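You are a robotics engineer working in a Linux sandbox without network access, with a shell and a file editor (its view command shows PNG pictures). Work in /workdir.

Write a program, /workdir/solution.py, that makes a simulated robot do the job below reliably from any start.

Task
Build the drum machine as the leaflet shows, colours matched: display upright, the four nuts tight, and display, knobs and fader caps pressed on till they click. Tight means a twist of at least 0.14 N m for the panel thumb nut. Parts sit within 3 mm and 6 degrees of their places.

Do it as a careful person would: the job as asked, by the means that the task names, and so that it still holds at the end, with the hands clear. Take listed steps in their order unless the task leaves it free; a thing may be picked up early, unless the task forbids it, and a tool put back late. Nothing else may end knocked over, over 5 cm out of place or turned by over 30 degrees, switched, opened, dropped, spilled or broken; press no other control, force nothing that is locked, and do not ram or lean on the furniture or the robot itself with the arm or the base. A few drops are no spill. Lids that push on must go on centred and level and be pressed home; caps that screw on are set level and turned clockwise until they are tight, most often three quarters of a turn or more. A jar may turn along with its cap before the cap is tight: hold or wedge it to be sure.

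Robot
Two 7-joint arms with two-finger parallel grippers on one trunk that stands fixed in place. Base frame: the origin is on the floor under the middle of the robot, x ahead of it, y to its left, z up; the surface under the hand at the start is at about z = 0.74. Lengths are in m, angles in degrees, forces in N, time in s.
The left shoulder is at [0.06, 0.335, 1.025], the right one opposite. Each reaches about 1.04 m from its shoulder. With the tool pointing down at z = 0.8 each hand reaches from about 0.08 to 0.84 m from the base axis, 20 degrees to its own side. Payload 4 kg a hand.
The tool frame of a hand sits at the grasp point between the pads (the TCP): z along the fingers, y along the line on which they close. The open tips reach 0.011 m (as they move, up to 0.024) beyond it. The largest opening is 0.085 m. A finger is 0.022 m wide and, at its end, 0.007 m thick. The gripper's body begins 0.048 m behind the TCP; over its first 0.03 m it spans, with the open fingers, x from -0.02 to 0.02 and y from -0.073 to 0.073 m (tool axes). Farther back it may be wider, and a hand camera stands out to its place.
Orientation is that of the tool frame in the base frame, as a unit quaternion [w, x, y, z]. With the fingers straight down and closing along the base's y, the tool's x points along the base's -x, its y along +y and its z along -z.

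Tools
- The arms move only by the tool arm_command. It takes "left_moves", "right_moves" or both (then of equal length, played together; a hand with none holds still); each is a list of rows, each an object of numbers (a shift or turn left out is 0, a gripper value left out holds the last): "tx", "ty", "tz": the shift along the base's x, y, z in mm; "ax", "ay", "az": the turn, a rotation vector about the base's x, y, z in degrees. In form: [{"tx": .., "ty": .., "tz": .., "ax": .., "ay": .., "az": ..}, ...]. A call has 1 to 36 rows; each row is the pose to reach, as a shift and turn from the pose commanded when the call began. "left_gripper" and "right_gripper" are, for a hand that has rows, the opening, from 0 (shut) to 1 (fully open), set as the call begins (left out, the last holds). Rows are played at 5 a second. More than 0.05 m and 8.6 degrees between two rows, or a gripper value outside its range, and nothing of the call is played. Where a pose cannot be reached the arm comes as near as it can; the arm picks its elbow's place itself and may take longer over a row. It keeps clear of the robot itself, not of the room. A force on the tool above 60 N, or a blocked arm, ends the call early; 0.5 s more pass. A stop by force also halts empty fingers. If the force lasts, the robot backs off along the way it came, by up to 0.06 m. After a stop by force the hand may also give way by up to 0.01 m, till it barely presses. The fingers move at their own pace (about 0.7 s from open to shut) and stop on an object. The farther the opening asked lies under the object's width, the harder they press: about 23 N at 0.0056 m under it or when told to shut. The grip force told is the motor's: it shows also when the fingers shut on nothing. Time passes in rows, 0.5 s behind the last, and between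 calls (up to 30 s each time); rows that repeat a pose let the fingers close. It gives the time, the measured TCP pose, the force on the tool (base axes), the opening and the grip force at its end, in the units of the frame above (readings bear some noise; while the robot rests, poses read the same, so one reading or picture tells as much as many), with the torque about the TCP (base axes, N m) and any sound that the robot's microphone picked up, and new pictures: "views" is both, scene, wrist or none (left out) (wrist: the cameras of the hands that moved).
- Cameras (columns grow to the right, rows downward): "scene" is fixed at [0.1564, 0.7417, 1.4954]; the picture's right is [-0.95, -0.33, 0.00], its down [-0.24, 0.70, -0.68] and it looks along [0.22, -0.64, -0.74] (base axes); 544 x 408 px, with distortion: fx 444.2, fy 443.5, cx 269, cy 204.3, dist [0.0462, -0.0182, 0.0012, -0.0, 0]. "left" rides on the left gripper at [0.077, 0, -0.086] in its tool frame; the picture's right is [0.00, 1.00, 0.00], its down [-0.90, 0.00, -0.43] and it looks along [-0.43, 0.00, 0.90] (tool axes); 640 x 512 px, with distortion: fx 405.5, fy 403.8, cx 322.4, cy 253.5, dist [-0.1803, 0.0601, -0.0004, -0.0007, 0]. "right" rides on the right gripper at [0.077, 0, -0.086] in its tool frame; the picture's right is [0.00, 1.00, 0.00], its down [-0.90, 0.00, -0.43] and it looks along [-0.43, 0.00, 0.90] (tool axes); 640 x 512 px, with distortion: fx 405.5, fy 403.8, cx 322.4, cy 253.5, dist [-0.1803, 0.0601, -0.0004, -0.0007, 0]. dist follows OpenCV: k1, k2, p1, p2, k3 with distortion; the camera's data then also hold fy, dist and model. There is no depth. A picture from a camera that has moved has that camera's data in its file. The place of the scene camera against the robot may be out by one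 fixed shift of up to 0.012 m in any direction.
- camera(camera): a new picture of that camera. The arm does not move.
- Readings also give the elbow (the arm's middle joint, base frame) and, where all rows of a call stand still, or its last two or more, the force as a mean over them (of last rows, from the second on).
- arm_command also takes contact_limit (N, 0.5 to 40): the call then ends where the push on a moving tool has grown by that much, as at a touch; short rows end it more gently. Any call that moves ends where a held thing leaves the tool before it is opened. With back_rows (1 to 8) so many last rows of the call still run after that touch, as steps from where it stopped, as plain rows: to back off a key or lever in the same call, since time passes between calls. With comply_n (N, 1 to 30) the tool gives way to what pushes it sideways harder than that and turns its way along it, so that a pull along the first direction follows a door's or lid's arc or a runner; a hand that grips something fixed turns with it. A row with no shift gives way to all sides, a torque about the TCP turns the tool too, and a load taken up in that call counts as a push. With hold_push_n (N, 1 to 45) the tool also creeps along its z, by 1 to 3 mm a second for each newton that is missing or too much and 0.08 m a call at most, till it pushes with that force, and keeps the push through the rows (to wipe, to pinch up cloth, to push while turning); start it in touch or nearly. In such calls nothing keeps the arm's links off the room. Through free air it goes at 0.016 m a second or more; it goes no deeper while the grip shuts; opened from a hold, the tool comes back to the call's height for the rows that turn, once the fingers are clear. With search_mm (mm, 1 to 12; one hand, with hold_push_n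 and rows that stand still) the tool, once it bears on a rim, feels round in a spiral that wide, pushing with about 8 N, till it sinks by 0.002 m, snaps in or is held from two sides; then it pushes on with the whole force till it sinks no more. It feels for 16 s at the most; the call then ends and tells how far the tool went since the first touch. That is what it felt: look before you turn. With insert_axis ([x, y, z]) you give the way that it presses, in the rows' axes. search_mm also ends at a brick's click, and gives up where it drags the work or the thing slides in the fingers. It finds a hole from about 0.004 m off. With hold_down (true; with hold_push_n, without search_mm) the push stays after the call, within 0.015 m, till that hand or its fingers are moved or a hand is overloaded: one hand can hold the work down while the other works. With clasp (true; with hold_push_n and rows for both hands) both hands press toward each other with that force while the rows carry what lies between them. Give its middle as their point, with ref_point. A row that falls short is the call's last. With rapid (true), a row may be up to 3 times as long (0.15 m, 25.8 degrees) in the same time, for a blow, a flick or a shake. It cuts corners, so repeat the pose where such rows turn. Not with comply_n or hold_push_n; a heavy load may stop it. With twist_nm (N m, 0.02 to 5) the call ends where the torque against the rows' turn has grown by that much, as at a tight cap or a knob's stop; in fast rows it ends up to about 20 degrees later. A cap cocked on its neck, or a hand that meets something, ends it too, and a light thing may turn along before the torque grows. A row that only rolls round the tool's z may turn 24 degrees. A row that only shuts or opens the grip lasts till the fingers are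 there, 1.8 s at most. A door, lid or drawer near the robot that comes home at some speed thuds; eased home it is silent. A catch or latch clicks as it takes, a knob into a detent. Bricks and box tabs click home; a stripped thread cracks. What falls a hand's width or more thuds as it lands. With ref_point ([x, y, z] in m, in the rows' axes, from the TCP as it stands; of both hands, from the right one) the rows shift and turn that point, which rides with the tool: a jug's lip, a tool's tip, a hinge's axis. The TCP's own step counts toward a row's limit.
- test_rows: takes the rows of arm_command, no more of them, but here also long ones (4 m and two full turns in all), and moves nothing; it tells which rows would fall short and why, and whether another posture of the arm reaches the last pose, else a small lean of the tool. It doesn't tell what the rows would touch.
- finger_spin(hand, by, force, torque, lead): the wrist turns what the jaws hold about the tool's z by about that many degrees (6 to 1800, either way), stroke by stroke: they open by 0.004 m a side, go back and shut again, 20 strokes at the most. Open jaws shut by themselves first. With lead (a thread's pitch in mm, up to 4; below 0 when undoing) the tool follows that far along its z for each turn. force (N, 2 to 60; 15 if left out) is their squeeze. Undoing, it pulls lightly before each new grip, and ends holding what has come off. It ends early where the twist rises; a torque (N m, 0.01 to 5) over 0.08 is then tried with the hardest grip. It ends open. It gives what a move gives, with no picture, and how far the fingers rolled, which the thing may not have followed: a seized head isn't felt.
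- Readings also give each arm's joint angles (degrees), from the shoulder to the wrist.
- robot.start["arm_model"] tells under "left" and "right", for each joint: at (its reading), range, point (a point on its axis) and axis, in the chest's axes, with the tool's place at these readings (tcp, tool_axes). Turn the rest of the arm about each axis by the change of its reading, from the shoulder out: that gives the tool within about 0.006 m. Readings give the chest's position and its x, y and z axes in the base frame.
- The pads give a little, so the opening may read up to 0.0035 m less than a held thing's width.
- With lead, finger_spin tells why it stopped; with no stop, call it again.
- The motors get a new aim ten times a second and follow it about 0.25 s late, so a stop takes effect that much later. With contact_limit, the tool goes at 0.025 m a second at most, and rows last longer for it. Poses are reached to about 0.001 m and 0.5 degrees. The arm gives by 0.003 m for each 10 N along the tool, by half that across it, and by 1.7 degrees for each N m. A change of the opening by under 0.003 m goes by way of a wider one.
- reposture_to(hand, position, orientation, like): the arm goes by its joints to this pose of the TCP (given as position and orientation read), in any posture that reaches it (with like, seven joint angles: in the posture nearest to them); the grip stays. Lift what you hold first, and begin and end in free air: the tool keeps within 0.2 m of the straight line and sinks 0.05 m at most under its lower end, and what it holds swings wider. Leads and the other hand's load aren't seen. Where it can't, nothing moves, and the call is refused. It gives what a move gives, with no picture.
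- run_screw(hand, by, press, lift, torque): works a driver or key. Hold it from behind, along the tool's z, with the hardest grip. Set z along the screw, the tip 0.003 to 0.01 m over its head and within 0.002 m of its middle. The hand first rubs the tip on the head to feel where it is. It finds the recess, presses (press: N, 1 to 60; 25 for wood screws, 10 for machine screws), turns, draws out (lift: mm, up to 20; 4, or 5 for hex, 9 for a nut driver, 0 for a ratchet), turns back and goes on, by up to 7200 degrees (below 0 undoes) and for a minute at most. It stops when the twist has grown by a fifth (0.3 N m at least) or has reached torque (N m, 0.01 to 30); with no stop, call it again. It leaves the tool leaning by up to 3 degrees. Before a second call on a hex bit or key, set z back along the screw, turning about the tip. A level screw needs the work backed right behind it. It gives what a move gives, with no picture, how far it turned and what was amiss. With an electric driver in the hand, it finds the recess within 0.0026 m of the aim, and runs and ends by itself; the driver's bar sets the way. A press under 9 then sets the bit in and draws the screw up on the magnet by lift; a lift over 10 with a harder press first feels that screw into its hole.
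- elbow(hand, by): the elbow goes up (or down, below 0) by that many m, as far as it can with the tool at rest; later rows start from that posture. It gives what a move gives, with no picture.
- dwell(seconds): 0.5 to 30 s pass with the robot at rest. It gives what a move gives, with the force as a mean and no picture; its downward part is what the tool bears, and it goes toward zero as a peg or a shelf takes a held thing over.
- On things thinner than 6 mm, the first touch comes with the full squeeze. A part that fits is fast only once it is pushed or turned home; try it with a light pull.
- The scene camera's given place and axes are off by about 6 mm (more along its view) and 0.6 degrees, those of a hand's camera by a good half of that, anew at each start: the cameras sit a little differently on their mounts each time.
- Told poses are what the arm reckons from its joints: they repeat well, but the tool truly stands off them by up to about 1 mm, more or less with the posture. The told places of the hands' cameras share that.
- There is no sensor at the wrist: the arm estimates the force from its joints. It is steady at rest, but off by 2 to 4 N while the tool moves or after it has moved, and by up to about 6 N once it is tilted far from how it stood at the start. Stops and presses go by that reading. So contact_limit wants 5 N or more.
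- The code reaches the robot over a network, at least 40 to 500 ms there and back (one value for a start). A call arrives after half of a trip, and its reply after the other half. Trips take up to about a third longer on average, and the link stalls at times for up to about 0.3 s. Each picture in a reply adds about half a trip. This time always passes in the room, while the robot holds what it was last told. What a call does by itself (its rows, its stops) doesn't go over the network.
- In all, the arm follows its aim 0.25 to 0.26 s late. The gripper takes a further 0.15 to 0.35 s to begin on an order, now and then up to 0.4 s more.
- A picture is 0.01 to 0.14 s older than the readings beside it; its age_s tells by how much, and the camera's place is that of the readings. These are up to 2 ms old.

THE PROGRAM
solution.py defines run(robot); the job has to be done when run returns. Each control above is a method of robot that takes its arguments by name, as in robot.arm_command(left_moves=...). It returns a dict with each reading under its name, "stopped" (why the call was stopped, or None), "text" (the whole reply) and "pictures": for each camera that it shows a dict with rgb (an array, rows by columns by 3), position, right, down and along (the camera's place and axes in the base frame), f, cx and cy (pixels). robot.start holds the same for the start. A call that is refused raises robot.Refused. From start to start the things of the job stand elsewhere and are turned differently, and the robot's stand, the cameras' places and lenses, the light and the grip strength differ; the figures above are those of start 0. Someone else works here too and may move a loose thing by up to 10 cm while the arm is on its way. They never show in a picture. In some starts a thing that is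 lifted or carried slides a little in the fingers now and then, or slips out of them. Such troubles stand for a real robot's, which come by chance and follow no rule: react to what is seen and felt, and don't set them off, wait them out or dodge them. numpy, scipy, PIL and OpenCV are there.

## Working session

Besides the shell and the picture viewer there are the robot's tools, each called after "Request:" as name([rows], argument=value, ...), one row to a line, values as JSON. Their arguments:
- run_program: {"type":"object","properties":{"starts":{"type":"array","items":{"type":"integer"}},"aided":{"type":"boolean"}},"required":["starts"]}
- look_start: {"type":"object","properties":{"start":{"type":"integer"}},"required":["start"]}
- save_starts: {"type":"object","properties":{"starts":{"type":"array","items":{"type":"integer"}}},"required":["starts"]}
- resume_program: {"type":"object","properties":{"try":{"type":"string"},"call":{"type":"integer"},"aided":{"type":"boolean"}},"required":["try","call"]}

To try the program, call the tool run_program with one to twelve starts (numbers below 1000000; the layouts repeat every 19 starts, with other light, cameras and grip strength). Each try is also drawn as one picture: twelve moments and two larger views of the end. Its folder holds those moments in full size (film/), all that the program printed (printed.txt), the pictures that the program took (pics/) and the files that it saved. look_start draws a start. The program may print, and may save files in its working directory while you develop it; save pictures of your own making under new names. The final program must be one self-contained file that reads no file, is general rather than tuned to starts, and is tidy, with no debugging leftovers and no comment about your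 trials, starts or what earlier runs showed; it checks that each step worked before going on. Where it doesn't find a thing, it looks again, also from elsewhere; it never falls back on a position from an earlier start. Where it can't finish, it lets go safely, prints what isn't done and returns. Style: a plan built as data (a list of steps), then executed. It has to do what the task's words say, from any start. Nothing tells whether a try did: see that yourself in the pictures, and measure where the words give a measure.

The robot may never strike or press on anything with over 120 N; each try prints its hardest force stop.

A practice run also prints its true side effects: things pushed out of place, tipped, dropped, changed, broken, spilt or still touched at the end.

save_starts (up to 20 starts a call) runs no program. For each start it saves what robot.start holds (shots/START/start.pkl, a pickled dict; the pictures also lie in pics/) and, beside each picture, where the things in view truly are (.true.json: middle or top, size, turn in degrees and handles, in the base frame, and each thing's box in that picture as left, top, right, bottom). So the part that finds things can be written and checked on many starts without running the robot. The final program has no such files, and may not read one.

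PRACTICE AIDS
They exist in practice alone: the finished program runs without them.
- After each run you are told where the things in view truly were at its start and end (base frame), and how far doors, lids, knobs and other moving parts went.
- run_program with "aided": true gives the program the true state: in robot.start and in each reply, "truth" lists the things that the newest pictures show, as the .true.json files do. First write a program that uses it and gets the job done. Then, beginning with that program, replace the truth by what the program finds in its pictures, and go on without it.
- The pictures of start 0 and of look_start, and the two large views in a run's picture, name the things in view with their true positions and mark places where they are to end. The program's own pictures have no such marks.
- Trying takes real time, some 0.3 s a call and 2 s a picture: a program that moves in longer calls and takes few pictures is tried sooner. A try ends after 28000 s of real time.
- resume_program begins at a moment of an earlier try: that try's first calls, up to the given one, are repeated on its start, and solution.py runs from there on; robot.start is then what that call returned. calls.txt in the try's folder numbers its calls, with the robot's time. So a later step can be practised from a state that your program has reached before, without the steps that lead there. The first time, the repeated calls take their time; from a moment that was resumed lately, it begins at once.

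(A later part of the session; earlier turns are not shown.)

```bash
cd /workdir; cat src/80_builder.py; cat src/90_plan.py
```

```text
# ---------------------------------------------------------------- handling one thing

JAMMED = 0.0017     # a hand that stops this far from where it was sent has met something


class Hands:
    """Takes things up and lays them down, and knows what is in the jaws."""

    def __init__(self, rig):
        self.rig, self.bench = rig, rig.bench
        self.held = None

    def doubt(self, thing):
        """Gives up what is known of how this thing lies, so that it is looked at again."""
        if thing.kind not in SMALL_KINDS:
            self.rig.measure(thing, self.rig.arms_for(thing.place))
        elif not thing.fitted:
            thing.kind, thing.pose = None, shift(*thing.place)

    def confirm(self, thing, view, held=()):
        """Brings a thing's pose up to date with a close picture; it is a setback if that shows it elsewhere."""
        if thing in self.bench.assembly:
            thing = self.bench.deck
        kind = thing.kind
        if kind in SMALL_KINDS:
            pose, score = track([view], kind.shape, thing.pose, CLOSE_FIT, FLAT, self.bench.near(thing), shift(*thing.place))
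            if kind.turns is None and tilt(pose) < 7:
                pose = frame(thing.pose[:3, :3], pose[:3, 3])
            found = score > 0.3 and alike(kind, pose, thing.pose, 0.004, 12)
            thing.pose = pose if found else thing.pose
        else:
            found = self.bench.follow(thing, [view], 0.005 if thing is self.bench.deck else 0.012, held)
        if not found:
            self.empty()
            self.doubt(thing)
            raise Setback(f"the {kind.name} is not where it was")

    def sight(self, move):
        """Takes the open hand before the thing and looks just where it is; gives the tool's pose for the grip."""
        thing = move.thing
        self.confirm(thing, self.rig.look_from(move.arm, thing.pose @ move.grip.pose @ shift(z=-STANDOFF), move.take.opening))
        return thing.pose @ move.grip.pose

    def grasp(self, move):
        """Shuts the jaws on the thing; gives the tool's pose."""
        arm, tool = move.arm, self.sight(move)
        arm.feel(tool @ shift(z=0.005 - STANDOFF), tool)
        self.held = move
        if gap(arm.pose, tool)[0] < JAMMED * (1 if move.seating else 2.2) and not arm.go(width=0) and move.holds_at(arm.width):
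            return tool
        self.rig.shunned.append(tool)
        self.empty()
        raise Setback("the grip did not take")

    def pick_up(self, move):
        """Grips the thing and lifts it a little; lets it down again if it holds fast."""
        self.grasp(move)
        arm, start, move.lifted = move.arm, move.arm.aim, True
        stop = arm.go(shift(z=0.015) @ start, stride=0.008)
        if stop or (arm.force[2] < -6 and arm.pose[2, 3] - start[2, 3] < 0.0125):
            arm.feel(start)
            move.lifted = False
            self.empty()
            raise Setback("what the hand took holds fast")

    def let_go(self, opening):
        """Opens the jaws, draws the hand back, and gives its picture."""
        arm, self.held = self.held.arm, None
        arm.go(width=opening)
        away = arm.aim @ shift(z=-STANDOFF)
        arm.go(blend(arm.aim, away, 0.15), blend(arm.aim, away, 0.4), away, away, away, look=True)
        return arm.view()

    def lay_down(self, pose, opening):
        move = self.held
        tool = pose @ move.grip.pose
        self.rig.travel(move.arm, shift(z=HOVER) @ tool)
        move.arm.feel(tool, stride=0.004)
        move.thing.pose = pose
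        self.let_go(opening)
        self.doubt(move.thing)

    def shift_aside(self, move):
        self.pick_up(move)
        self.lay_down(move.goal, move.give.opening)

    def empty(self):
        """Lets go of what is held, or sets it down; looks for it if it has slipped out."""
        move = self.held
        if move is None:
            return
        arm, thing = move.arm, move.thing
        if not move.lifted:
            self.let_go(move.take.opening)
            return self.doubt(thing)
        arm.go(width=0)
        if arm.width > 0.004:
            return self.lay_down(Planner(self.rig, thing).refuge(move), move.take.opening)
        self.held, fallen = None, arm.pose @ inverse(move.grip.pose)
        arm.go(shift(z=0.06) @ arm.aim)
        if thing.kind in SMALL_KINDS:
            self.bench.parts.remove(thing)
            self.rig.search_near(fallen[:3, 3])
        else:
            self.rig.survey()
            self.doubt(thing)

    def clear(self, zone, near, but=None):
        """Looks closely at one patch for which `zone` is true, or else takes one loose part out of it; tells whether it did."""
        parts = [part for part in self.bench.parts if not (part.fitted or part is but or self.rig.is_decoy(part)) and zone(part.place)]
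        for part in sorted(parts, key=lambda part: (part.kind is not None, np.linalg.norm(part.place - near))):
            if part.kind is None:
                self.rig.study(part, self.rig.arms_for(part.place))
                return True
            move = Planner(self.rig, part, zone).removal()
            if move:
                self.shift_aside(move)
                return True
        return False

    def grip_seen(self, view):
        """The tool's pose in the frame of what it holds, as the picture shows it."""
        kind, meant = self.held.thing.kind, view.tool @ inverse(self.held.grip.pose)
        if kind in SMALL_KINDS:
            starts = [shift(z=-slide) @ meant for slide in (0, 0.003, 0.006)]
            fits = [track([view], kind.shape, start, CLOSE_FIT, BETWEEN_JAWS, pivot=frame(view.tool[:3, :3], start[:3, 3])) for start in starts]
            seen, score = max(fits, key=lambda fit: fit[1])
            way, down, across = view.aside(kind, seen, meant), view.aside(kind, shift(z=-MM) @ meant, meant), view.tool[:3, 1]
            slide = MM * (way @ down) / (down @ down)
            pose = shift(*(across * (way @ across) - Z * slide if slide > 0.002 else way)) @ meant
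        else:
            pose, score = track([view], kind.shape, meant, WIDE_FIT)
            seen = pose
        if score < 0.3 or gap(pose, meant)[0] > (0.006 if kind in SMALL_KINDS else 0.012) or gap(seen, meant)[1] > 7:
            raise Setback(f"the {kind.name} has slid in the fingers")
        return inverse(pose) @ view.tool

    def move_at(self, thing):
        """A hand and a grip for working on a thing that is in its place."""
        move = Planner(self.rig, thing).direct(thing.pose, thing.pose) or Planner(self.rig, thing, bold=True).direct(thing.pose, thing.pose)
        if move is None:
            raise Setback(f"the {thing.kind.name} is out of reach")
        return move

    def press(self, thing, arm, force):
        """Presses on the thing from above with the shut fingers; gives how far over its known top they stay."""
        tips = level(thing.pose) @ shift(*np.array(thing.kind.thumb) * MM + Z * tip_reach(0))
        poses = [tips @ frame(turn(Z, spin) @ DOWN) for spin in (90, 270)]
        tool = max(poses, key=lambda pose: arm.posture(pose) is not None)
        self.rig.look_from(arm, shift(z=0.025) @ tool, 0)
        arm.feel(shift(z=thing.kind.rest * (thing.kind in SMALL_KINDS)) @ tool, stride=0.003)
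        arm.push(force)
        height = arm.pose[2, 3] - tool[2, 3]
        arm.move(shift(z=STANDOFF) @ arm.aim)
        return height


# ---------------------------------------------------------------- building

@dataclass(eq=False)
class Seat:
    """Where a part of this kind and colour belongs: at x, y, z (mm) on the case, the board or the panel."""
    kind: Kind
    colour: int
    base: Kind
    at: tuple
    part: Thing = None
    jammed: bool = False    # what sits there has to come off and go on anew

    def pose(self, bench):
        base = bench.large[self.base].pose
        return (base @ bench.front if self.base is CASE else base) @ shift(*np.array(self.at) * MM)


class Builder:
    """The steps of the job. Each raises a Setback unless it has seen, felt or heard that it worked."""

    def __init__(self, robot):
        self.rig = Rig(robot)
        self.bench, self.hands = self.rig.bench, Hands(self.rig)

    def survey(self):
        self.rig.survey()

    def tune_camera(self, hand):
        self.rig.tune_camera(hand)

    def take_stock(self):
        self.rig.take_stock()

    def draw_case_near(self):
        """Pulls the case towards the robot, if that is needed for the hands to reach all over it."""
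        case, arms = self.bench.large[CASE], self.rig.arms
        spots = np.array([*POSTS.values(), *SHAFTS.values(), HEADER])
        spots, middles = (at_height(np.r_[points, -points], PANEL_IN_CASE + 63) for points in (spots, np.array([PANEL.tips[:2]])))
        carriers = [min(arms, key=lambda arm: arm.stretch(downward(self.bench.large[kind].place))) for kind in RAILS]

        def farthest(pose):
            return max([min(arm.stretch(downward(spot)) for arm in arms) for spot in carry(pose, spots)] +
                       [arm.stretch(downward(spot, 0, MOST_LEAN)) for arm in carriers for spot in carry(pose, middles)])

        if farthest(case.pose) < 0.719 or case.spans(self.bench.large[BOARD].place, 0.1):
            return
        way = next((way for way in np.arange(0.005, 0.12, 0.001) if farthest(case.pose @ shift(y=-way)) < 0.7165), 0.12)
        goal = case.pose @ shift(y=-way)
        lane = partial(Thing(CASE, goal @ shift(y=-0.012)).spans, margin=0.028)
        for _ in range(20):
            if not self.hands.clear(lane, case.place):
                break
        move = Planner(self.rig, case).direct(case.pose, goal)
        if move is None:
            raise Setback("the case cannot be gripped")
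        self.hands.grasp(move)
        move.arm.go(goal @ move.grip.pose, stride=0.003)
        case.pose = level(move.arm.pose @ inverse(move.grip.pose))
        self.hands.let_go(0.015)
        self.rig.measure(case, [move.arm])
        if farthest(case.pose) > 0.719:
            raise Setback("the case is still too far away")

    def tell_front(self):
        """Notes which of the case's long walls is the lettered one."""
        self.bench.front = frame(turn(Z, 0 if self.rig.lettering(self.bench.large[CASE].pose) else 180))

    def aim_at(self, seat, move, spin):
        """Hovers over the seat, and looks at it and at the held thing; gives the tool's pose with the thing seated."""
        view = self.rig.look_from(move.arm, shift(z=HOVER) @ seat.pose(self.bench) @ spin @ move.grip.pose)
        grip = self.hands.grip_seen(view)
        if seat.kind in SMALL_KINDS:
            self.hands.confirm(self.bench.deck, view, [Thing(seat.kind, view.tool @ inverse(grip))])
        else:
            grip = self.hands.grip_seen(move.arm.look(shift(z=HOVER - 0.002) @ seat.pose(self.bench) @ grip, stride=0.005))
        return seat.pose(self.bench) @ spin @ grip

    def lower(self, seat, move, spin):
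        """Lowers the held thing onto its seat, pushing and feeling round if need be; tells whether it went down."""
        arm, rest, snaps = move.arm, seat.kind.rest, move.arm.snaps
        resting = shift(z=rest) @ self.aim_at(seat, move, spin)
        arm.feel(shift(z=HOVER - rest - 0.003) @ resting, shift(z=-0.001) @ resting, stride=0.0035)
        for options in ({}, {"search_mm": 3}):
            if arm.pose[2, 3] - resting[2, 3] > JAMMED and arm.snaps == snaps:
                arm.push(10, **options)
        return arm.pose[2, 3] - resting[2, 3] < 2.5 * JAMMED or arm.snaps > snaps

    def insert(self, seat, move):
        """Takes the thing to its seat, presses it if it is one that clicks, and lets go; gives the picture after that."""
        arm, thing, kind = move.arm, move.thing, seat.kind
        spin = inverse(seat.pose(self.bench)) @ move.goal
        if kind not in SMALL_KINDS:
            self.rig.measure(self.bench.large[CASE], [arm])
        self.hands.pick_up(move)
        snaps = arm.snaps
        if not any(self.lower(seat, move, spin) for _ in range(2)):
            if kind in SMALL_KINDS:
                self.rig.suspect(carry(seat.pose(self.bench), kind.middle), thing)
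            raise Setback(f"the {kind.name} does not go into its place")
        for options in ({}, {"search_mm": 2}):
            if kind.push and arm.snaps == snaps:
                arm.push(kind.push, **options)
        thing.pose, thing.home = seat.pose(self.bench) @ spin, kind.push > 0 and arm.snaps > snaps
        return self.hands.let_go(move.grip.width + (TIGHT_SPARE if kind in SMALL_KINDS else SPARE))

    def is_on(self, seat, pose):
        """Whether a thing in this pose is on its seat, or on the way down to it."""
        half = seat.kind.rest / 2
        off = inverse(seat.pose(self.bench)) @ pose
        return alike(seat.kind, off, shift(z=half), 0.0035 + half, 5) and np.linalg.norm(off[:2, 3]) < 0.0022

    def looks_seated(self, seat, thing, view):
        """Whether this one picture leaves no doubt that the small part is on its seat."""
        if not self.bench.follow(self.bench.deck, [view], 0.005, [thing]):
            return False
        meant = shift(z=seat.kind.rest) @ seat.pose(self.bench)
        pose, score = track([view], seat.kind.shape, meant, CLOSE_FIT, LEVEL, self.bench.near(thing))
        return score > 0.35 and np.linalg.norm(view.aside(seat.kind, pose, meant)) < 0.0015 and alike(seat.kind, pose, meant, 0.008, 5)

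    def accept(self, seat, thing):
        thing.fitted, seat.part = True, thing
        if seat.kind in SMALL_KINDS:
            thing.pose = seat.pose(self.bench)

    def reject(self, seat, reason):
        """Marks the part on this seat as one to take off and put on again."""
        thing, seat.part, seat.jammed = seat.part, None, True
        thing.fitted = False
        self.hands.doubt(thing)
        raise Setback(f"the {seat.kind.name} {reason}")

    def advance(self, seat):
        """Does the next thing that brings a part nearer to this seat."""
        kind, deck = seat.kind, self.bench.deck
        thing = self.rig.find(kind, seat.colour, seat.pose(self.bench)[:3, 3]) if kind in SMALL_KINDS else self.bench.large[kind]
        place, jammed, seat.jammed = Thing(kind, seat.pose(self.bench)), seat.jammed, False
        if self.is_on(seat, thing.pose) and not jammed:
            return self.accept(seat, thing)
        if self.hands.clear(lambda points: deck.spans(points) & place.spans(points, 0.04), place.place, thing):
            return
        move = Planner(self.rig, thing).next_move(place.pose)
        if move is None and self.hands.clear(partial(thing.spans, margin=0.05), thing.place, thing):
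            return
        move = move or Planner(self.rig, thing, bold=True).next_move(place.pose)
        if move is None:
            self.hands.doubt(thing)
            raise Setback(f"there is no way to bring the {kind.name} to its place")
        if not move.seating:
            return self.hands.shift_aside(move)
        view = self.insert(seat, move)
        if kind not in SMALL_KINDS:
            self.rig.measure(thing, [move.arm])
        elif thing.home or self.looks_seated(seat, thing, view):
            self.accept(seat, thing)
        else:
            self.hands.doubt(thing)
            self.rig.study(thing, [move.arm])

    def fit(self, seat):
        """Fetches the part for this seat and puts it there."""
        for _ in range(12):
            if seat.part is None:
                self.advance(seat)
        if seat.part is None:
            raise Setback(f"the {seat.kind.name} is not in its place yet")

    def bed_down(self, seat):
        """Sees to it that board or panel lies all the way down on its posts."""
        thing, arm = seat.part, self.rig.arms_for(seat.part.place)[0]
        for force in (8, 15, 22, None):
            corners = carry(inverse(seat.pose(self.bench)) @ thing.pose, at_height(oblong(*thing.kind.size[:2] / MM), 0))
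            if corners[:, 2].max() < 0.002:
                thing.pose = level(thing.pose)
                return
            if force:
                self.hands.press(thing, arm, force)
                thing.fitted, seat.part = False, None
                self.rig.measure(thing, [arm])
                self.accept(seat, thing)
        self.reject(seat, "does not go down")

    def click_home(self, seat):
        """Presses a part that has not clicked yet till it does, or is felt to be all the way down."""
        thing = seat.part
        for force in (22, 30):
            if not thing.home:
                move = self.hands.move_at(thing)
                self.hands.sight(move)
                snaps = move.arm.snaps
                height = self.hands.press(thing, move.arm, force)
                thing.home = move.arm.snaps > snaps or (force == 30 and height < JAMMED)
        if not thing.home:
            self.reject(seat, "does not click")

    def tighten(self, seat):
        """Runs a nut down in long strokes, and screws it on from there till the twist rises."""
        nut, thread, move = seat.part, 360 * THREAD_TURNS, self.hands.move_at(seat.part)
        arm, tool, stroke = move.arm, self.hands.grasp(move), 360
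        while stroke > 180 and nut.turned + 2 * ROLL_END < thread - 90:
            stroke = arm.stroke(move.take.opening)
            nut.turned += stroke
        while not nut.home and nut.turned < 2.2 * thread:
            arm.move(shift(z=tool[2, 3] - arm.aim[2, 3]) @ arm.aim)
            stroke, resists = arm.spin(450, TIGHT if nut.turned < thread + 450 else BARELY_TIGHT)
            nut.turned += max(stroke, 60)
            nut.home = resists and (nut.turned > thread - 100 or stroke < 60)
        self.hands.let_go(move.take.opening)
        if not nut.home and self.hands.press(nut, arm, 8) > JAMMED:
            self.reject(seat, "does not take the thread")

    def withdraw(self):
        """Sets down what is still held, and takes both hands clear."""
        for action in [self.rig.lift_bars, self.hands.empty, self.hands.empty] + [partial(self.rig.park, arm) for arm in self.rig.arms]:
            try:
                action()
            except Setback as setback:
                print(f"While withdrawing: {setback}")


# ---------------------------------------------------------------- the plan

TRIES = 10


class Step:
    """What is done in one go, and begun anew after a setback. Each action is called with the builder."""

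    def __init__(self, title, *actions):
        self.title, self.actions = title, actions


def mounting(title, seat, before=None, after=None):
    actions = [before, partial(Builder.fit, seat=seat), after and partial(after, seat=seat)]
    return Step(f"fit the {title}", *filter(None, actions))


def make_plan():
    """The steps of the leaflet, after those that get to know the bench."""
    plan = [Step("survey the bench", Builder.survey)]
    plan += [Step(f"calibrate the {hand} camera", partial(Builder.tune_camera, hand=hand)) for hand in reversed(HANDS)]
    plan += [Step("spot the small parts", Builder.take_stock),
             Step("make the case ready", Builder.draw_case_near, Builder.tell_front),
             mounting("board", Seat(BOARD, GREEN, CASE, (0, 0, BOARD_IN_CASE)), Builder.draw_case_near, Builder.bed_down)]
    plan += [mounting(f"{row} {COLOUR_NAMES[colour]} pad", Seat(PAD, colour, BOARD, (x, y, 0)))
             for row, y in PAD_ROWS.items() for colour, x in PAD_COLUMNS.items()]
    plan += [mounting("display", Seat(DISPLAY, BLACK, BOARD, (*HEADER, 0)), after=Builder.click_home),
             mounting("panel", Seat(PANEL, CREAM, CASE, (0, 0, PANEL_IN_CASE)), after=Builder.bed_down)]
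    plan += [mounting(f"{name} nut", Seat(NUT, YELLOW, PANEL, (*at, 0)), after=Builder.tighten) for name, at in POSTS.items()]
    plan += [mounting(f"{COLOUR_NAMES[colour]} knob", Seat(KNOB, colour, PANEL, (*at, 0)), after=Builder.click_home)
             for colour, at in SHAFTS.items()]
    plan += [mounting(f"{name} fader cap", Seat(CAP, BLACK, PANEL, (*at, 0)), after=Builder.click_home) for name, at in LEVERS.items()]
    return plan


def perform(builder, step):
    """Tries a step till it has worked; tells whether it has."""
    for count in range(TRIES):
        if count % 3 == 0:
            builder.rig.lift_bars()
        try:
            builder.hands.empty()
            for action in step.actions:
                action(builder)
            return True
        except Setback as setback:
            print(f"{step.title}: {setback}")
    return False


def run(robot):
    builder, plan = Builder(robot), make_plan()
    left = list(itertools.dropwhile(partial(perform, builder), plan))
    builder.withdraw()
    print("Not done: " + "; ".join(step.title for step in left) if left else "The drum machine is built.")
```

```bash
cd /workdir; cat src/20_shapes.py src/24_colour.py src/26_kit.py
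```

```text
# ---------------------------------------------------------------- shapes

def oblong(width, depth, x=0.0, y=0.0):
    return np.array([[-1, -1], [1, -1], [1, 1], [-1, 1]]) * [width / 2, depth / 2] + [x, y]


def circle(diameter, x=0.0, y=0.0, corners=32):
    a = np.arange(corners) * 2 * np.pi / corners
    return np.c_[np.cos(a), np.sin(a)] * diameter / 2 + [x, y]


def at_height(outline, z):
    return np.c_[outline, np.full(len(outline), z)] * MM


class Solid:
    """A convex body between two level outlines, in mm. `plain` ones hide things but show no edges."""

    def __init__(self, outline, bottom, top, upper=None, plain=False):
        low, high = at_height(outline, bottom), at_height(outline if upper is None else upper, top)
        low2, high2 = np.roll(low, -1, 0), np.roll(high, -1, 0)
        sides = unit(np.cross(low2 - low, high - low))
        self.corners = np.r_[low, high]
        self.centre = self.corners.mean(0)
        self.radius = np.linalg.norm(self.corners - self.centre, axis=1).max()
        self.normals = np.r_[sides, [Z, -Z]]
        self.offsets = np.r_[(sides * low).sum(1), top * MM, -bottom * MM]
        self.edges = []
        for i in range(0 if plain else len(low)):
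            self.edges += [(low[i], low2[i], sides[i], -Z, False), (high[i], high2[i], sides[i], Z, False),
                           (low[i], high[i], sides[i], sides[i - 1], len(low) > 8)]

    def depth(self, points):
        """How far the points lie inside; negative outside."""
        return (self.offsets - points @ self.normals.T).min(-1)

    def hides(self, points, eye):
        room = self.offsets - 0.00005 - points @ self.normals.T
        rate = (eye - points) @ self.normals.T
        with np.errstate(divide="ignore", invalid="ignore"):
            t = room / rate
        enter = np.where(rate < 0, t, 0).max(1)
        leave = np.where(rate > 0, t, 1).min(1)
        return (np.maximum(enter, 0) < leave) & ~((rate == 0) & (room < 0)).any(1)


class Shape:
    """Solids and flat marks, with points spread along all their edges."""

    def __init__(self, solids, marks=(), spacing=1.5):
        self.solids = solids
        self.marks = [Solid(outline + 1.5 * unit(outline - outline.mean(0)), z - 1, z, plain=True) for outline, z, _ in marks]
        self.corners = np.concatenate([s.corners for s in solids])
        edges = [e for s in solids for e in s.edges]
        for outline, z, facing in marks:
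            ring = at_height(outline, z)
            edges += [(a, b, Z * facing, Z * facing, False) for a, b in zip(ring, np.roll(ring, -1, 0))]
        rows, owed = [], 0.0
        for a, b, first, second, smooth in edges:
            share = np.linalg.norm(b - a) / (spacing * MM)
            if smooth:
                count = max(1, round(share))
            else:
                count = int(owed + share + 0.5)
                owed += share - count
            for k in range(count):
                rows.append(np.r_[a + (b - a) * (k + 0.5) / count, unit(b - a), first, second, smooth])
        rows = np.array(rows)
        self.points, self.along, self.first, self.second = (rows[:, i:i + 3] for i in (0, 3, 6, 9))
        self.smooth = rows[:, 12] > 0

    def hidden(self, points, eye, solids=None):
        hidden = np.zeros(len(points), bool)
        sight = unit(eye - points)
        for solid in solids or self.solids:
            offset = solid.centre - points
            near = np.flatnonzero(~hidden & ((offset ** 2).sum(1) - (offset * sight).sum(1) ** 2 < solid.radius ** 2))
            if len(near):
                hidden[near] = solid.hides(points[near], eye)
        return hidden

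    def visible(self, eye):
        """Indices of the edge points seen from `eye`, and which of them lie on an outline."""
        a = (self.first * (eye - self.points)).sum(1) > 0
        b = (self.second * (eye - self.points)).sum(1) > 0
        index = np.flatnonzero(np.where(self.smooth, a != b, a | b))
        index = index[~self.hidden(self.points[index], eye)]
        return index, (a != b)[index]


# ---------------------------------------------------------------- colours
# A tint is (log red/green, log blue/green); light is log green. A colour cast only shifts them.

UNSEEN, OTHER, BLUE_MAT, WOOD, CREAM, BLACK, RED, ORANGE, YELLOW, GREEN, BLUE = LABELS = range(11)
COLOUR_NAMES = {RED: "red", ORANGE: "orange", YELLOW: "yellow", GREEN: "green", BLUE: "blue"}
BACKDROPS = {BLUE_MAT: (-0.14, 0.10, 0.0), WOOD: (0.11, -0.28, 0.19), CREAM: (0.04, -0.13, 0.33)}
GLARE = 235
HUES = {RED: (-32, 25), ORANGE: (-68, -32), YELLOW: (-104, -68), GREEN: (-172, -112), BLUE: (95, 160)}


def tint_and_light(rgb):
    logs = np.log(cv2.GaussianBlur(rgb.astype(np.float32), (0, 0), 0.7) + 8)
    return logs[..., [0, 2]] - logs[..., 1:2], logs[..., 1]


def find_cast(views):
    """The shift of tints under which these pictures of one camera show mat, table and panel."""
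    tints = np.concatenate([tint_and_light(v.rgb)[0][v.clear & (v.rgb[..., 1] > 70) & (v.rgb.max(2) < 250)] for v in views])
    bins = np.linspace(-0.41, 0.41, 42)
    counts = [np.histogram2d(*(tints[::7] - known[:2]).T, (bins, bins))[0] for known in BACKDROPS.values()]
    votes = sum(np.sqrt(cv2.GaussianBlur(count, (0, 0), 1.2)) for count in counts)
    casts = np.stack(np.meshgrid(*[bins[1:] - 0.01] * 2, indexing="ij"), -1).reshape(-1, 2)
    return casts[np.argmax(votes.ravel() * np.exp(-0.5 * (casts ** 2).sum(1) / 0.35 ** 2))]


def balance(rgb, clear, cast):
    """Tint and light of each pixel, with the cast taken out and the lit mat at light 0."""
    tint, light = tint_and_light(rgb)
    tint -= cast
    lit = clear & (light > 4.2)
    tints, lights = tint[lit][::7], light[lit][::7]
    levels = np.concatenate([lights[np.linalg.norm(tints - known[:2], axis=1) < 0.06] - known[2] for known in BACKDROPS.values()])
    return tint, light - (np.percentile(levels, 60) if len(levels) > 300 else 4.95)


def label_colours(tint, light):
    labels = np.full(light.shape, OTHER, np.uint8)
    strength = np.linalg.norm(tint, axis=-1)
    hue = np.degrees(np.arctan2(tint[..., 1], tint[..., 0]))
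    distances = np.stack([np.linalg.norm(tint - known[:2], axis=-1) for known in BACKDROPS.values()])
    for k, (label, known) in enumerate(BACKDROPS.items()):
        labels[(distances.argmin(0) == k) & (distances[k] < 0.13) & (light > known[2] - (0.5 if label == CREAM else 1.2))] = label
    labels[(light < -1.25) | ((light < -0.3) & (np.linalg.norm(tint - [0, -0.02], axis=-1) < 0.085))] = BLACK
    for label, (low, high) in HUES.items():
        labels[(hue > low) & (hue <= high) & (strength > {BLUE: 0.34, GREEN: 0.22}.get(label, 0.52))] = label
    return labels


# ---------------------------------------------------------------- the kit, in mm
# Axes as in the leaflet's view from above: x to the right, y to the rear, z up.
# Board and panel have their origin in the middle of the top face, the rest in the middle of the foot.

POSTS = {"rear left": (-112, 72), "front left": (-112, -72), "front right": (112, -72), "rear right": (112, 72)}
PAD_COLUMNS = {RED: -72, ORANGE: -28, YELLOW: 16}
PAD_ROWS = {"rear": -6, "front": -50}
STEMS = [(x, y) for y in PAD_ROWS.values() for x in PAD_COLUMNS.values()]
SHAFTS = {RED: (-74, 46), YELLOW: (-40, 46), GREEN: (-6, 46), BLUE: (28, 46)}
HEADER = (69, 46)
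LEVERS = {"left": (47, -40), "middle": (68, -12), "right": (89, -28)}
BOARD_IN_CASE, PANEL_IN_CASE = 14, 29
NAME_ON_CASE = (-108, -28, -85, 16)     # from x, to x, y and z of the lettering on the front wall
THREAD_PITCH, THREAD_TURNS = 0.5, 6
STIFF, TIGHT, BARELY_TIGHT = 0.35, 0.2, 0.16    # N m


def peg(outline, tip, bottom, shoulder, top):
    return [Solid(outline, bottom, shoulder), Solid(outline, shoulder, top, tip)]


CASE_WALLS = ([Solid(oblong(9, 171.8, x, 0), 0, 24.8) for x in (-130.4, 130.4)] +
              [Solid(oblong(250, 3, 0, y), 0, 26) for y in (-83.5, 83.5)] +
              [Solid(oblong(3, 164, x, 0), 0, 26) for x in (-123.5, 123.5)])


def case_shape():
    solids = CASE_WALLS + [Solid(oblong(246, 166), 0, 6.7, plain=True)]
    for x, y in POSTS.values():
        solids += [Solid(circle(11, x, y, 6), 6, 12, plain=True)] + peg(circle(5.2, x, y), circle(3.2, x, y), 12, 37.8, 40.1)
    return Shape(solids, [(oblong(243.8, 163.8), 6.8, 1)], spacing=2)


def board_shape():
    solids = [Solid(oblong(240, 160), -2, 0), Solid(oblong(22, 7, *HEADER), 0, 6)]
    solids += [Solid(oblong(16, 7, x, 21), 0, 2) for x in (-60, -20, 20)]
    for at in STEMS:
        solids += peg(oblong(13, 13, *at), oblong(9.2, 9.2, *at), 0, 4.5, 8.4)
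    for at in SHAFTS.values():
        solids += [Solid(oblong(13.8, 13.8, *at), 0, 7)] + peg(circle(5.8, *at), circle(3.6, *at), 7, 24, 27.8)
    for x, y in LEVERS.values():
        solids += [Solid(oblong(8.8, 55.8, x, -28), 0, 7.8), Solid(oblong(2.8, 5.8, x, y), 7.8, 23.2)]
    return Shape(solids, [(circle(6, *at), 0, 1) for at in POSTS.values()], spacing=2.5)


def panel_shape():
    solids = [Solid(oblong(250, 170), -3, 0)]
    for x in (-112, 112):
        solids += [Solid(oblong(8, 68, x, 0), 21, 29, plain=True)]
        solids += [Solid(oblong(8, 8, x, y), 0, 21, plain=True) for y in (-30, 30)]
    marks = [circle(5.2, *at) for at in POSTS.values()] + [oblong(28.1, 28.1, *at) for at in STEMS]
    marks += [circle(d, *at) for at in SHAFTS.values() for d in (9, 21.2, 25.8)]
    marks += [oblong(38.4, 24.4, *HEADER)] + [oblong(5.4, 47.5, x, -28) for x, _ in LEVERS.values()]
    return Shape(solids, [(m, 0, 1) for m in marks], spacing=2.5)


@dataclass
class Sign:
    """Two patches (mm) on a part's top or underside, and by how much the first is lighter, or redder, than the second."""
    inner: np.ndarray
    outer: np.ndarray
    z: float
    contrast: float
    redness: bool = False


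def dots(width, depth, x=0.0, y=0.0):
    return np.array(list(itertools.product(np.linspace(-0.5, 0.5, 13), np.linspace(-0.5, 0.5, 7)))) * [width, depth] + [x, y]


@dataclass(eq=False)
class Kind:
    name: str
    shape: Shape
    colours: tuple
    grips: dict = None      # the tool's turn about the part's z: the width between the jaws there; the best first
    tips: tuple = None      # where the finger tips hold it when it is put in place, in mm
    turns: tuple = (0,)     # the turns under which it looks and fits the same; None if it is round
    rest: float = 0.0       # how far over its seat the hand brings it without force
    push: float = 0.0       # the force that makes it click
    thumb: tuple = None     # where it may be pressed from above, in mm
    signs: tuple = ()
    accents: tuple = ()     # other colours that parts of it show

    @cached_property
    def middle(self):
        return (self.shape.corners.max(0) + self.shape.corners.min(0)) / 2

    @cached_property
    def size(self):
        return np.ptp(self.shape.corners, axis=0)

    @cached_property
    def core(self):
        """The middle of its largest piece."""
        return max(self.shape.solids, key=lambda solid: np.ptp(solid.corners, axis=0).prod()).centre


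def all_round(width):
    return dict.fromkeys(range(0, 360, 15), width)


def rails(x, length, top):
    return Kind("rails", Shape([Solid(oblong(11, length, at, 0), top - 12, top) for at in (-x, x)], spacing=20), (WOOD,))


MAT_HEIGHT = 0.0087
MAT_RIM = oblong(852, 334)
MAT = Kind("mat", Shape([Solid(oblong(846, 328), -8.7, 0)], spacing=5), (BLUE_MAT,))
CASE = Kind("case", case_shape(), (BLACK, OTHER, ORANGE), grips={0: 0.003, 180: 0.003}, tips=(0, -83.5, 14))
BOARD = Kind("board", board_shape(), (GREEN,), grips={90: 0.057, 270: 0.057}, tips=(-6, -6, 1.5), thumb=(-6, -6, 0))
PANEL = Kind("panel", panel_shape(), (CREAM,), grips={90: 0.016, 270: 0.016}, tips=(-6, -6, -4), rest=0.0115, thumb=(0, 25, 0))
RAILS = {BOARD: rails(70, 146, -2), PANEL: rails(95, 158, -3)}
PAD = Kind(
    "pad", Shape([Solid(oblong(31.2, 31.2), 0, 2.5)] + peg(oblong(25.9, 25.9), oblong(22.4, 22.4), 2.5, 17.2, 20.7), spacing=1.2),
    (RED, ORANGE, YELLOW), grips=dict.fromkeys((0, 90, 180, 270), 0.026), tips=(0, 0, 8), turns=(0, 90, 180, 270), rest=0.0008)
DISPLAY = Kind(
    "display", Shape([Solid(oblong(35.5, 21.8), 0, 9), Solid(oblong(35.5, 21.8), 9, 17.2)],
                     [(oblong(30.2, 2.5, 0, -8), 17.2, 1), (oblong(22.6, 7.6), 0, -1)], spacing=1),
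    (BLACK,), grips={0: 0.022, 180: 0.022, 90: 0.036, 270: 0.036}, tips=(0, 0, 5), rest=0.0036, push=16, thumb=(0, 0, 17.2),
    signs=(Sign(dots(26, 1, 0, -8), dots(26, 1, 0, 8.5), 17.2, 0.6), Sign(dots(22, 9, 0, 1), dots(30, 0, 0, 9.7), 17.2, 0.15, True),
           Sign(dots(22, 9), dots(30, 0, 0, 9.7), 0, 0, True)), accents=(RED, ORANGE))
NUT = Kind(
    "nut", Shape([Solid(circle(11.7), 0, 4), Solid(circle(19.5), 4, 12.8)], [(circle(5.4), 12.8, 1), (circle(5.4), 0, -1)], spacing=0.8),
    (YELLOW,), grips=all_round(0.019), tips=(0, 0, 3.5), turns=None, rest=0.003, thumb=(0, 0, 12.8),
    signs=(Sign(circle(2.5), circle(9), 12.8, -0.5), Sign(circle(2.5), circle(8.5), 0, -0.5)), accents=(ORANGE,))
KNOB = Kind(
    "knob", Shape([Solid(circle(17.5), 0, 16.6), Solid(circle(15.4), 16.6, 18.1)], spacing=0.8),
    (RED, YELLOW, GREEN, BLUE), grips=all_round(0.018), tips=(0, 0, 5), turns=None, rest=0.0015, push=13, thumb=(0, 0, 18.1),
    signs=(Sign(circle(3), circle(11), 18.1, 0), Sign(circle(3), circle(12), 0, -0.4)))
CAP = Kind(
    "fader cap", Shape([Solid(oblong(11.6, 19.6), 0, 15)], [(oblong(11, 2), 15, 1)], spacing=0.8),
    (BLACK,), grips={0: 0.020, 180: 0.020, 90: 0.012, 270: 0.012}, tips=(0, 0, 4), turns=(0, 180), rest=0.0012, push=15,
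    thumb=(0, 0, 15),
    signs=(Sign(dots(8, 0.6), np.r_[dots(8, 2, 0, -5), dots(8, 2, 0, 5)], 15, 0.5),))
SMALL_KINDS = (PAD, DISPLAY, NUT, KNOB, CAP)


@dataclass(eq=False)
class Thing:
    kind: Kind              # None for a patch of colour that has not been looked at closely
    pose: np.ndarray
    colour: int = OTHER
    breadth: float = 0.0
    fitted: bool = False    # it is in its place
    home: bool = False      # and has clicked, or is tight
    turned: float = 0.0     # by how many degrees it has been screwed on

    @property
    def place(self):
        return carry(self.pose, self.kind.middle) if self.kind else self.pose[:3, 3]

    def covers(self, points, eye, solids=None):
        """Which points this thing hides from the eye."""
        back = inverse(self.pose)
        return self.kind.shape.hidden(carry(back, points), carry(back, eye), solids)

    def spans(self, points, margin=0.0):
        """Which points lie within its outline from above."""
        return (np.abs(carry(inverse(level(self.pose)), points)[..., :2]) < self.kind.size[:2] / 2 + margin).all(-1)


# ---------------------------------------------------------------- the gripper, in its tool frame

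STROKE = 0.085


def tip_reach(width):
    """How far the finger tips stand beyond the TCP at this opening."""
    return 0.0237 - 0.0572 + np.sqrt(0.0572 ** 2 - (width / 2 - 0.007) ** 2)


def finger_shape(width, end=18):
    tip, half = tip_reach(width) / MM, width / 2 / MM
    solids = []
    for side in (-1, 1):
        pad = side * (half + 3.3)
        solids += peg(oblong(22, 6.6, 0, pad), oblong(end, 6.6, 0, pad), tip - 37.5, tip - 2.5, tip)
        solids += [Solid(oblong(15, 7, 0, side * (half + 10.1)), tip - 42, tip - 6.5, plain=True),
                   Solid(oblong(38, 75, 0, side * 40), tip - 95, tip - 38, oblong(28, 24, 0, side * (half + 12.5)), plain=True)]
    return Shape(solids, spacing=1)


HAND_BODY = [Solid(oblong(40, 146), -78, -48), Solid(circle(76, corners=12), -125, -78), Solid(oblong(25, 40, -40.5, 0), -122, -80),
             Solid(oblong(62, 46, 66, 0), -115, -80), Solid(oblong(128, 96, 16, 0), -180, -125), Solid(circle(92, corners=12), -310, -180)]


def skin(solids, spacing):
    """Points all over these solids."""
    found = []
    for solid in solids:
        low, high = solid.corners.min(0), solid.corners.max(0)
        axes = [np.linspace(a, b, 2 + int((b - a) / spacing)) for a, b in zip(low, high)]
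        points = np.stack(np.meshgrid(*axes), -1).reshape(-1, 3)
        depth = solid.depth(points)
        found += [solid.corners, points[(depth > -1e-6) & (depth < spacing / 2)]]
    return np.concatenate(found)


BODY_SKIN = skin(HAND_BODY, 0.014)


@cache
def finger_skins(millimetres):
    """Close points on the finger ends, taken as square, and wider ones on the links and the hand behind them."""
    solids = finger_shape(millimetres * MM, end=22).solids
    return skin(solids[:3] + solids[4:7], 0.0035), np.r_[skin([solids[3], solids[7]], 0.014), BODY_SKIN]
```

```bash
cd /workdir/dev; cat rp.py; cat t76.py; cat dropper2.py; cat cm.py; ls; ls ../runs | tail -30
```

```text
"""replays a run with hooks; m,b,p=play(run,until,hook) where hook(m,p) may patch the module before it runs"""
from replay import *
def play(run,until,hook=None,quiet=True):
    src=open(f'/workdir/runs/{run}/solution.py').read().split('# ---- dev tracing')[0]
    m=types.ModuleType('sol'); sys.modules['sol']=m; exec(compile(src,'sol','exec'),m.__dict__)
    if quiet: m.print=lambda *a:None
    p=Player(run,until)
    if hook: hook(m,p)
    b=m.Builder(p); p.b=b
    try:
        for st in m.make_plan(): m.perform(b,st)
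    except Stop: pass
    return m,b,p
from rp import *
import json,copy,importlib
def build(src=None):
    m,b,p=play('028_start76',154)
    return m,b
def loadview(m,b,run,n,width=0.085):
    f=glob.glob(f'/workdir/runs/{run}/pics/{n:03d}_*.png')[0]; hand=f.split('_')[-1][:-4]
    pic=json.load(open(f[:-4]+'.json')); pic['rgb']=cv2.imread(f)[:,:,::-1].copy()
    arm=b.rig.arms[m.HANDS.index(hand)]; arm.width=width
    return m.View(pic,arm)
def ps(m,T): return f"{np.round(T[:3,3]*1000,1).tolist()} hd{m.heading(T):.1f} t{m.tilt(T):.1f}"
if __name__=='__main__':
    m,b=build(); B=b.bench; run='027_start76'
    pan=B.large[m.PANEL]; print(ps(m,pan.pose), ps(m,B.large[m.CASE].pose), ps(m,B.rests[m.PANEL].pose))
    for n in (211,215,219,220,221,224,225,226,227,235,237,238,269,270,271,272,273,274,275,284,285,286,287,288,290):
        v=loadview(m,b,run,n); print(n,ps(m,v.tool), 'axis hits z=.79', np.round((v.tool[:3,3]+v.tool[:3,2]*(0.79-v.tool[2,3])/v.tool[2,2])*1e3))
    vs=[loadview(m,b,run,n) for n in (269,270,271)]
    true=m.frame(m.turn(m.Z,-90),(0.532,0.004,0.793))
    for cover in ((),[t for t in B.known(pan) if t.fitted or t.kind is m.CASE]):
        p,s=m.track(vs,m.PANEL.shape,true,m.WIDE_FIT,m.FREE,cover); print(ps(m,p),s)
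    case=B.large[m.CASE]; pan.pose=p
    for ns in ((235,237,238),(269,270,271),(284,285,286),(287,288,290),(219,220,221),(393,394,395)):
        vs=[loadview(m,b,run,n) for n in ns]
        q,s=m.track(vs,m.CASE.shape,case.pose,m.WIDE_FIT,m.LEVEL,B.near(case)); print('case',ns,ps(m,q),round(s,2))
    mv=m.Planner(b.rig,pan).next_move(case.pose@m.shift(z=.029)); print(mv and (mv.arm.name,mv.cost))


# ---- dev: lets go of small parts on the way, to practise the recovery
_travel,_rng=Rig.travel,np.random.default_rng()
_owner=[None]
_binit=Builder.__init__
def _keep(s,robot): _binit(s,robot); _owner[0]=s
Builder.__init__=_keep
_last=[0]
def _lossy(self,arm,pose,**options):
    move=_owner[0].hands.held; joints=arm.posture(pose)
    if move and move.lifted and move.thing.kind in SMALL_KINDS and joints is not None and arm.is_plain(arm.joints) and arm.is_plain(joints) and arm.width>0.004 and _rng.random()<(0.5 if not _last[0] else 0.2):
        _last[0]=1
        path=arm.path([*self.way_over(arm,pose,joints),self.raised(pose),blend(self.raised(pose),pose,0.6),pose,pose,pose],0.048)
        k=int(_rng.integers(0,len(path)-3))
        if k: arm.move(*path[:k])
        note('DEV DROP',_th(move.thing),'seat' if move.seating else 'stage',f'{k}/{len(path)}',np.round(arm.pose[:3,3]*1e3).astype(int).tolist())
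        try: arm.go(*path[k:k+4],width=move.grip.span+0.008)
        except Setback: pass
        raise Setback('dev drop')
    if move and move.lifted: _last[0]=0
    return _travel(self,arm,pose,**options)
Rig.travel=_lossy
"""cm.py run:call[:x,y,z] ... : montage of the pictures of these calls (first picture at or after the call); with a point: zoom round it"""
from replay import *
ims=[]; cache={}
for a in sys.argv[1:]:
    run,n,*pt=a.split(':'); R=cache.setdefault(run,None) or replies(run); cache[run]=R
    key=min((k for k in R.files if k[0]>=int(n))); im=cv2.imread(R.files[key])
    if pt:
        pic=R[key[0]]['pictures'][key[1]]
        v=View(pic,types.SimpleNamespace(mount=np.eye(4),mount_error=np.eye(4),cast=np.zeros(2),name=key[1],width=0.085))
        u=v.project(np.array([float(x) for x in pt[0].split(',')])*1e-3).astype(int); u=np.clip(u,[107,86],[640-107,512-86])
        im=cv2.resize(im[u[1]-85:u[1]+85,u[0]-106:u[0]+106],(640,512),interpolation=cv2.INTER_CUBIC)
    cv2.putText(im,f'{run[-2:]} #{key[0]}',(5,25),0,.8,(255,0,255),2); ims.append(im)
while len(ims)%3: ims.append(np.zeros_like(ims[0]))
cv2.imwrite('/workdir/view/a.png',np.vstack([np.hstack(ims[i:i+3]) for i in range(0,len(ims),3)]))
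bench_020_start0.pkl
bench_020_start10.pkl
bench_020_start3.pkl
bench_020_start8.pkl
build.sh
cal0.py
cal_020_start0.pkl
cal_020_start10.pkl
cal_020_start3.pkl
cal_020_start8.pkl
cal_021_start22.pkl
cal_021_start27.pkl
cal_021_start34.pkl
cal_021_start36.pkl
calsets.pkl
cl_fix0.pkl
cm.py
conv.py
cr_fix0.pkl
devkit.py
dims.py
dims1.py
dims2.py
dims3.py
dims4.py
dims5.py
dk.py
dropper.py
dropper2.py
e1.py
e2.py
ed.py
ends.py
exp1.py
exp2.py
exp3.py
exp4.py
exp5.py
exp6.py
exp7.py
exp8.py
exp9.py
expbase.py
final_candidate_1.py
fit0.py
geo.py
hands_020_start0.pkl
hands_020_start10.pkl
hands_020_start3.pkl
hands_020_start8.pkl
lib0.py
mc.py
mc2.py
mk.sh
mock.py
mont.py
montage.py
pm.py
replay.py
rp.py
sheet.py
src_v020
src_v021
src_v022
src_v023
src_v026
t76.py
t76b.py
t87.py
t_a.py
t_cal.py
t_cal2.py
t_cal3.py
t_cal4.py
t_ik.py
t_judge.py
t_large.py
t_rec.py
t_surv.py
t_trunk.py
tab.py
trace.py
026_start60
026_start63
026_start65
026_start66
026_start67
026_start69
026_start71
026_start73
026_start74
026_start75
027_start76
027_start77
027_start78
027_start80
027_start81
027_start82
027_start83
027_start86
027_start87
027_start88
027_start89
027_start91
028_start76
030_start76
030_start77
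030_start86
031_start78
031_start80
031_start82
031_start88
```

```bash
cd /workdir/dev; cat replay.py; cat trace.py; ls ../runs/031_start82 | head; grep -n "DEV DROP" ../runs/031_start82/printed.txt | head -8; sed -n 1,40p ../runs/031_start82/printed.txt | cut -c1-200
```

```text
"""replay helpers: R=replies('020_start0'); R[n] = reply of call n (0 = start), with pictures"""
import sys,glob,pickle,types,os
os.environ['OMP_NUM_THREADS']=os.environ['OPENBLAS_NUM_THREADS']='1'
sys.path.insert(0,'/workdir/dev')
from dk import *
class replies:
    def __init__(s,run):
        s.run=run; s.all=[]; f=open(f'/workdir/runs/{run}/replies.pkl','rb')
        while True:
            try: s.all.append(pickle.load(f))
            except EOFError: break
        s.files={}
        for c in ('left','right'):
            fs=sorted(glob.glob(f'/workdir/runs/{run}/pics/*_{c}.png'),key=lambda f:int(os.path.basename(f).split('_')[0]))
            ns=[n for n,r in enumerate(s.all) if not isinstance(r,str) and c in r['pictures']]
            assert len(fs)==len(ns),(len(fs),len(ns))
            s.files.update({(n,c):f for n,f in zip(ns,fs)})
    def __getitem__(s,n):
        r=s.all[n]
        if n and not isinstance(r,str):
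            r=dict(r,pictures={c:dict(p,rgb=cv2.imread(s.files[n,c])[:,:,::-1].copy()) for c,p in r['pictures'].items()})
        return r
class Stop(BaseException): pass
class Player:
    """feeds the recorded replies to the program; raises Stop before call `until`"""
    class Refused(Exception): pass
    def __init__(s,run,until): s.R=replies(run); s.start=s.R[0]; s.n=0; s.until=until; s.sent={}
    def __getattr__(s,name):
        def call(**k):
            if s.n+1>=s.until: raise Stop
            s.n+=1; s.sent[s.n]=(name,k); r=s.R[s.n]
            if isinstance(r,str): raise s.Refused(r)
            return r
        return call
def state(run,until):
    """the program of that run, replayed: gives its namespace, builder and player"""
    src=open(f'/workdir/runs/{run}/solution.py').read().split('# ---- dev tracing')[0]
    m=types.ModuleType('sol'); sys.modules['sol']=m; exec(compile(src,'sol','exec'),m.__dict__)
    p=Player(run,until); b=m.Builder(p)
    try:
        for st in m.make_plan():
            if not m.perform(b,st): break
    except Stop: pass
    return m,b,p
def viewat(R,n,arm):
    r=R[n]; a=types.SimpleNamespace(mount=arm.mount,mount_error=arm.mount_error,cast=arm.cast,name=arm.name,width=r[arm.name+'_grip_width']); return View(r['pictures'][arm.name],a)
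def toolat(R,n,h):
    r=R.all[n]; w,x,y,z=r[h+'_orientation']; return frame(Rotation.from_quat([x,y,z,w]).as_matrix(),r[h+'_position'])


# ---- dev tracing
import pickle as _pickle, sys as _sys, time as _time, traceback as _tb
_now=[0.0,0]; _log=[None]
def note(*a): print(f'[{_now[0]:.0f} #{_now[1]}]',*a,file=_log[0],flush=True)
def ps(T): return f"{np.round(T[:3,3]*1000,1).tolist()} hd{heading(T):.1f} t{tilt(T):.1f}"
class Recorder:
    def __init__(s,robot,path='replies.pkl'):
        s._r,s.start,s.Refused=robot,robot.start,robot.Refused; s.f=open(path,'wb') if path else None
        if s.f: _pickle.dump(robot.start,s.f)
    def __getattr__(s,name):
        def call(**k):
            _now[1]+=1
            try: r=getattr(s._r,name)(**k)
            except s.Refused as e:
                note('REFUSED',name,str(e)[:200]); s.f and _pickle.dump(str(e),s.f); raise
            _now[0]=r['time']
            if s.f: _pickle.dump(dict(r,pictures={c:dict(p,rgb=None) for c,p in r['pictures'].items()}),s.f); s.f.flush()
            h=k.get('hand') or ('left' if 'left_moves' in k else 'right')
            extra=[l.replace(' (left hand)','').replace(' (right hand)','').replace('the force on the tool changed by as much as was asked','touch').split('; the comm')[0][:110] for l in r['text'].split('\n') if l and not l.startswith(('left','right','chest','time','picture'))]
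            opts={a:b for a,b in k.items() if a in('contact_limit','hold_push_n','search_mm','twist_nm')}
            if extra or name!='arm_command' or 'hold_push_n' in k or 'twist_nm' in k: note('   ',name[:9],h,opts or '',np.round(np.array(r[h+'_position'])*1e3,1).tolist(),'F',r[h+'_contact_force'],'w',r[h+'_grip_width'],*(['Tz',r.get(h+'_ft_torque',[0]*3)[2],'j7',round(r[h+'_joint angles'][6])] if 'twist_nm' in k else []),extra)
            return r
        return call
_track=track
def track(views,shape,pose,*a,**k):
    out=_track(views,shape,pose,*a,**k); who=_sys._getframe(1).f_code.co_name
    if who=='<listcomp>': who=_sys._getframe(2).f_code.co_name
    if who=='follow': who=_sys._getframe(2).f_code.co_name+'>deck'
    if who not in('judge','grip_seen','find_large','find_table','tune_camera'): note('   ',who,f's{out[1]:.2f}',ps(inverse(pose)@out[0]))
    return out
def _wrap(cls,name,say):
    f=getattr(cls,name)
    def g(*a,**k):
        r=f(*a,**k); t=say(r,*a); t and note(t); return r
    setattr(cls,name,g)
def _th(t): return 'none' if t is None else f"{COLOUR_NAMES.get(t.colour,'')} {t.kind.name if t.kind else 'patch'} {np.round(t.place*1e3).astype(int).tolist()} t{tilt(t.pose):.0f}"
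_wrap(Sighting,'verdicts',lambda r,s:f"    seen {len(s.views)}v at {np.round(s.place*1e3).astype(int).tolist()}: "+' | '.join(f'{m:.2f} e{e:.2f} {_th(t)}' for m,e,t in r[:2]))
_wrap(Planner,'next_move',lambda m,s,*a:f"  plan {_th(s.thing)}: "+('none' if m is None else f"{m.arm.name} {'seat' if m.seating else 'stage '+ps(m.goal)} cost{m.cost:.1f} w{m.grip.width:.3f}/{m.take.opening:.3f} lean{lean_of(s.thing.pose@m.grip.pose):.0f}"))
_wrap(Hands,'grasp',lambda r,s,m:f"    grasped w{m.arm.width}")
_wrap(Hands,'press',lambda r,s,*a:f'    pressed {r*1e3:.1f}')
_wrap(Hands,'grip_seen',lambda r,s,v:f'    in hand {ps(s.held.grip.pose@inverse(r))}')
_wrap(Builder,'looks_seated',lambda r,*a:'' if r else '    does not look seated')
_wrap(Planner,'removal',lambda m,s:f'  removal {_th(s.thing)}: '+(ps(m.goal) if m else 'none'))
_wrap(Builder,'lower',lambda r,s,seat,m,spin:f"    lowered {r} {ps(inverse(seat.pose(s.bench)@spin)@m.arm.pose@inverse(m.grip.pose))} F{m.arm.force.tolist()}")
_wrap(Rig,'lettering',lambda r,*a:f'  lettering {r}')
_wrap(Rig,'take_stock',lambda r,s:f"  case {ps(s.bench.large[CASE].pose)} stock {len(s.bench.parts)}: "+' '.join(f"{COLOUR_NAMES.get(p.colour,'k')[0]}{p.breadth*1e3:.0f}@{p.place[0]*1e3:.0f},{p.place[1]*1e3:.0f}" for p in s.bench.parts if not p.fitted))
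_wrap(Rig,'tune_camera',lambda r,s,h:f"  cam {np.round(twist_of(s.arms[HANDS.index(h)].mount_error)*[1e3,1e3,1e3,57.3,57.3,57.3],1).tolist()}")
_perform,_run,_init=perform,run,Setback.__init__
def _setback(s,*a): _init(s,*a); note('!! SETBACK',*a)
Setback.__init__=_setback
def perform(b,step):
    note('STEP',step.title)
    ok=_perform(b,step)
    if not ok: note('FAILED STEP',step.title); print('FAILED STEP',step.title)
    return ok or any(w in step.title for w in ('pad','nut','knob','cap','display'))
def run(robot,path='replies.pkl',log='log.txt'):
    _log[0]=open(log,'w') if log else _sys.stdout
    try: _run(Recorder(robot,path))
    finally: note('END cpu',round(_time.process_time())); print('time',_now[0])
calls.txt
film
film.png
log.txt
pics
printed.txt
replies.pkl
solution.py
fit the rear orange pad: dev drop
fit the rear orange pad: dev drop
fit the rear orange pad: dev drop
fit the rear orange pad: dev drop
fit the rear yellow pad: dev drop
fit the front orange pad: dev drop
fit the front orange pad: no pad of that colour is in sight
fit the front orange pad: no pad of that colour is in sight
fit the front orange pad: no pad of that colour is in sight
fit the front orange pad: no pad of that colour is in sight
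fit the front orange pad: no pad of that colour is in sight
fit the front orange pad: no pad of that colour is in sight
fit the front orange pad: no pad of that colour is in sight
fit the front orange pad: no pad of that colour is in sight
fit the front orange pad: no pad of that colour is in sight
FAILED STEP fit the front orange pad
fit the front yellow pad: dev drop
fit the front yellow pad: dev drop
fit the display: dev drop
fit the display: no display of that colour is in sight
fit the display: no display of that colour is in sight
fit the display: no display of that colour is in sight
fit the display: no display of that colour is in sight
fit the rear left nut: dev drop
fit the front left nut: dev drop
fit the front right nut: dev drop
fit the rear right nut: dev drop
fit the yellow knob: dev drop
fit the green knob: dev drop
fit the green knob: dev drop
fit the left fader cap: dev drop
fit the right fader cap: no fader cap of that colour is in sight
fit the right fader cap: no fader cap of that colour is in sight
fit the right fader cap: no fader cap of that colour is in sight
fit the right fader cap: no fader cap of that colour is in sight
fit the right fader cap: no fader cap of that colour is in sight
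fit the right fader cap: no fader cap of that colour is in sight
fit the right fader cap: no fader cap of that colour is in sight
fit the right fader cap: no fader cap of that colour is in sight
fit the right fader cap: no fader cap of that colour is in sight
```

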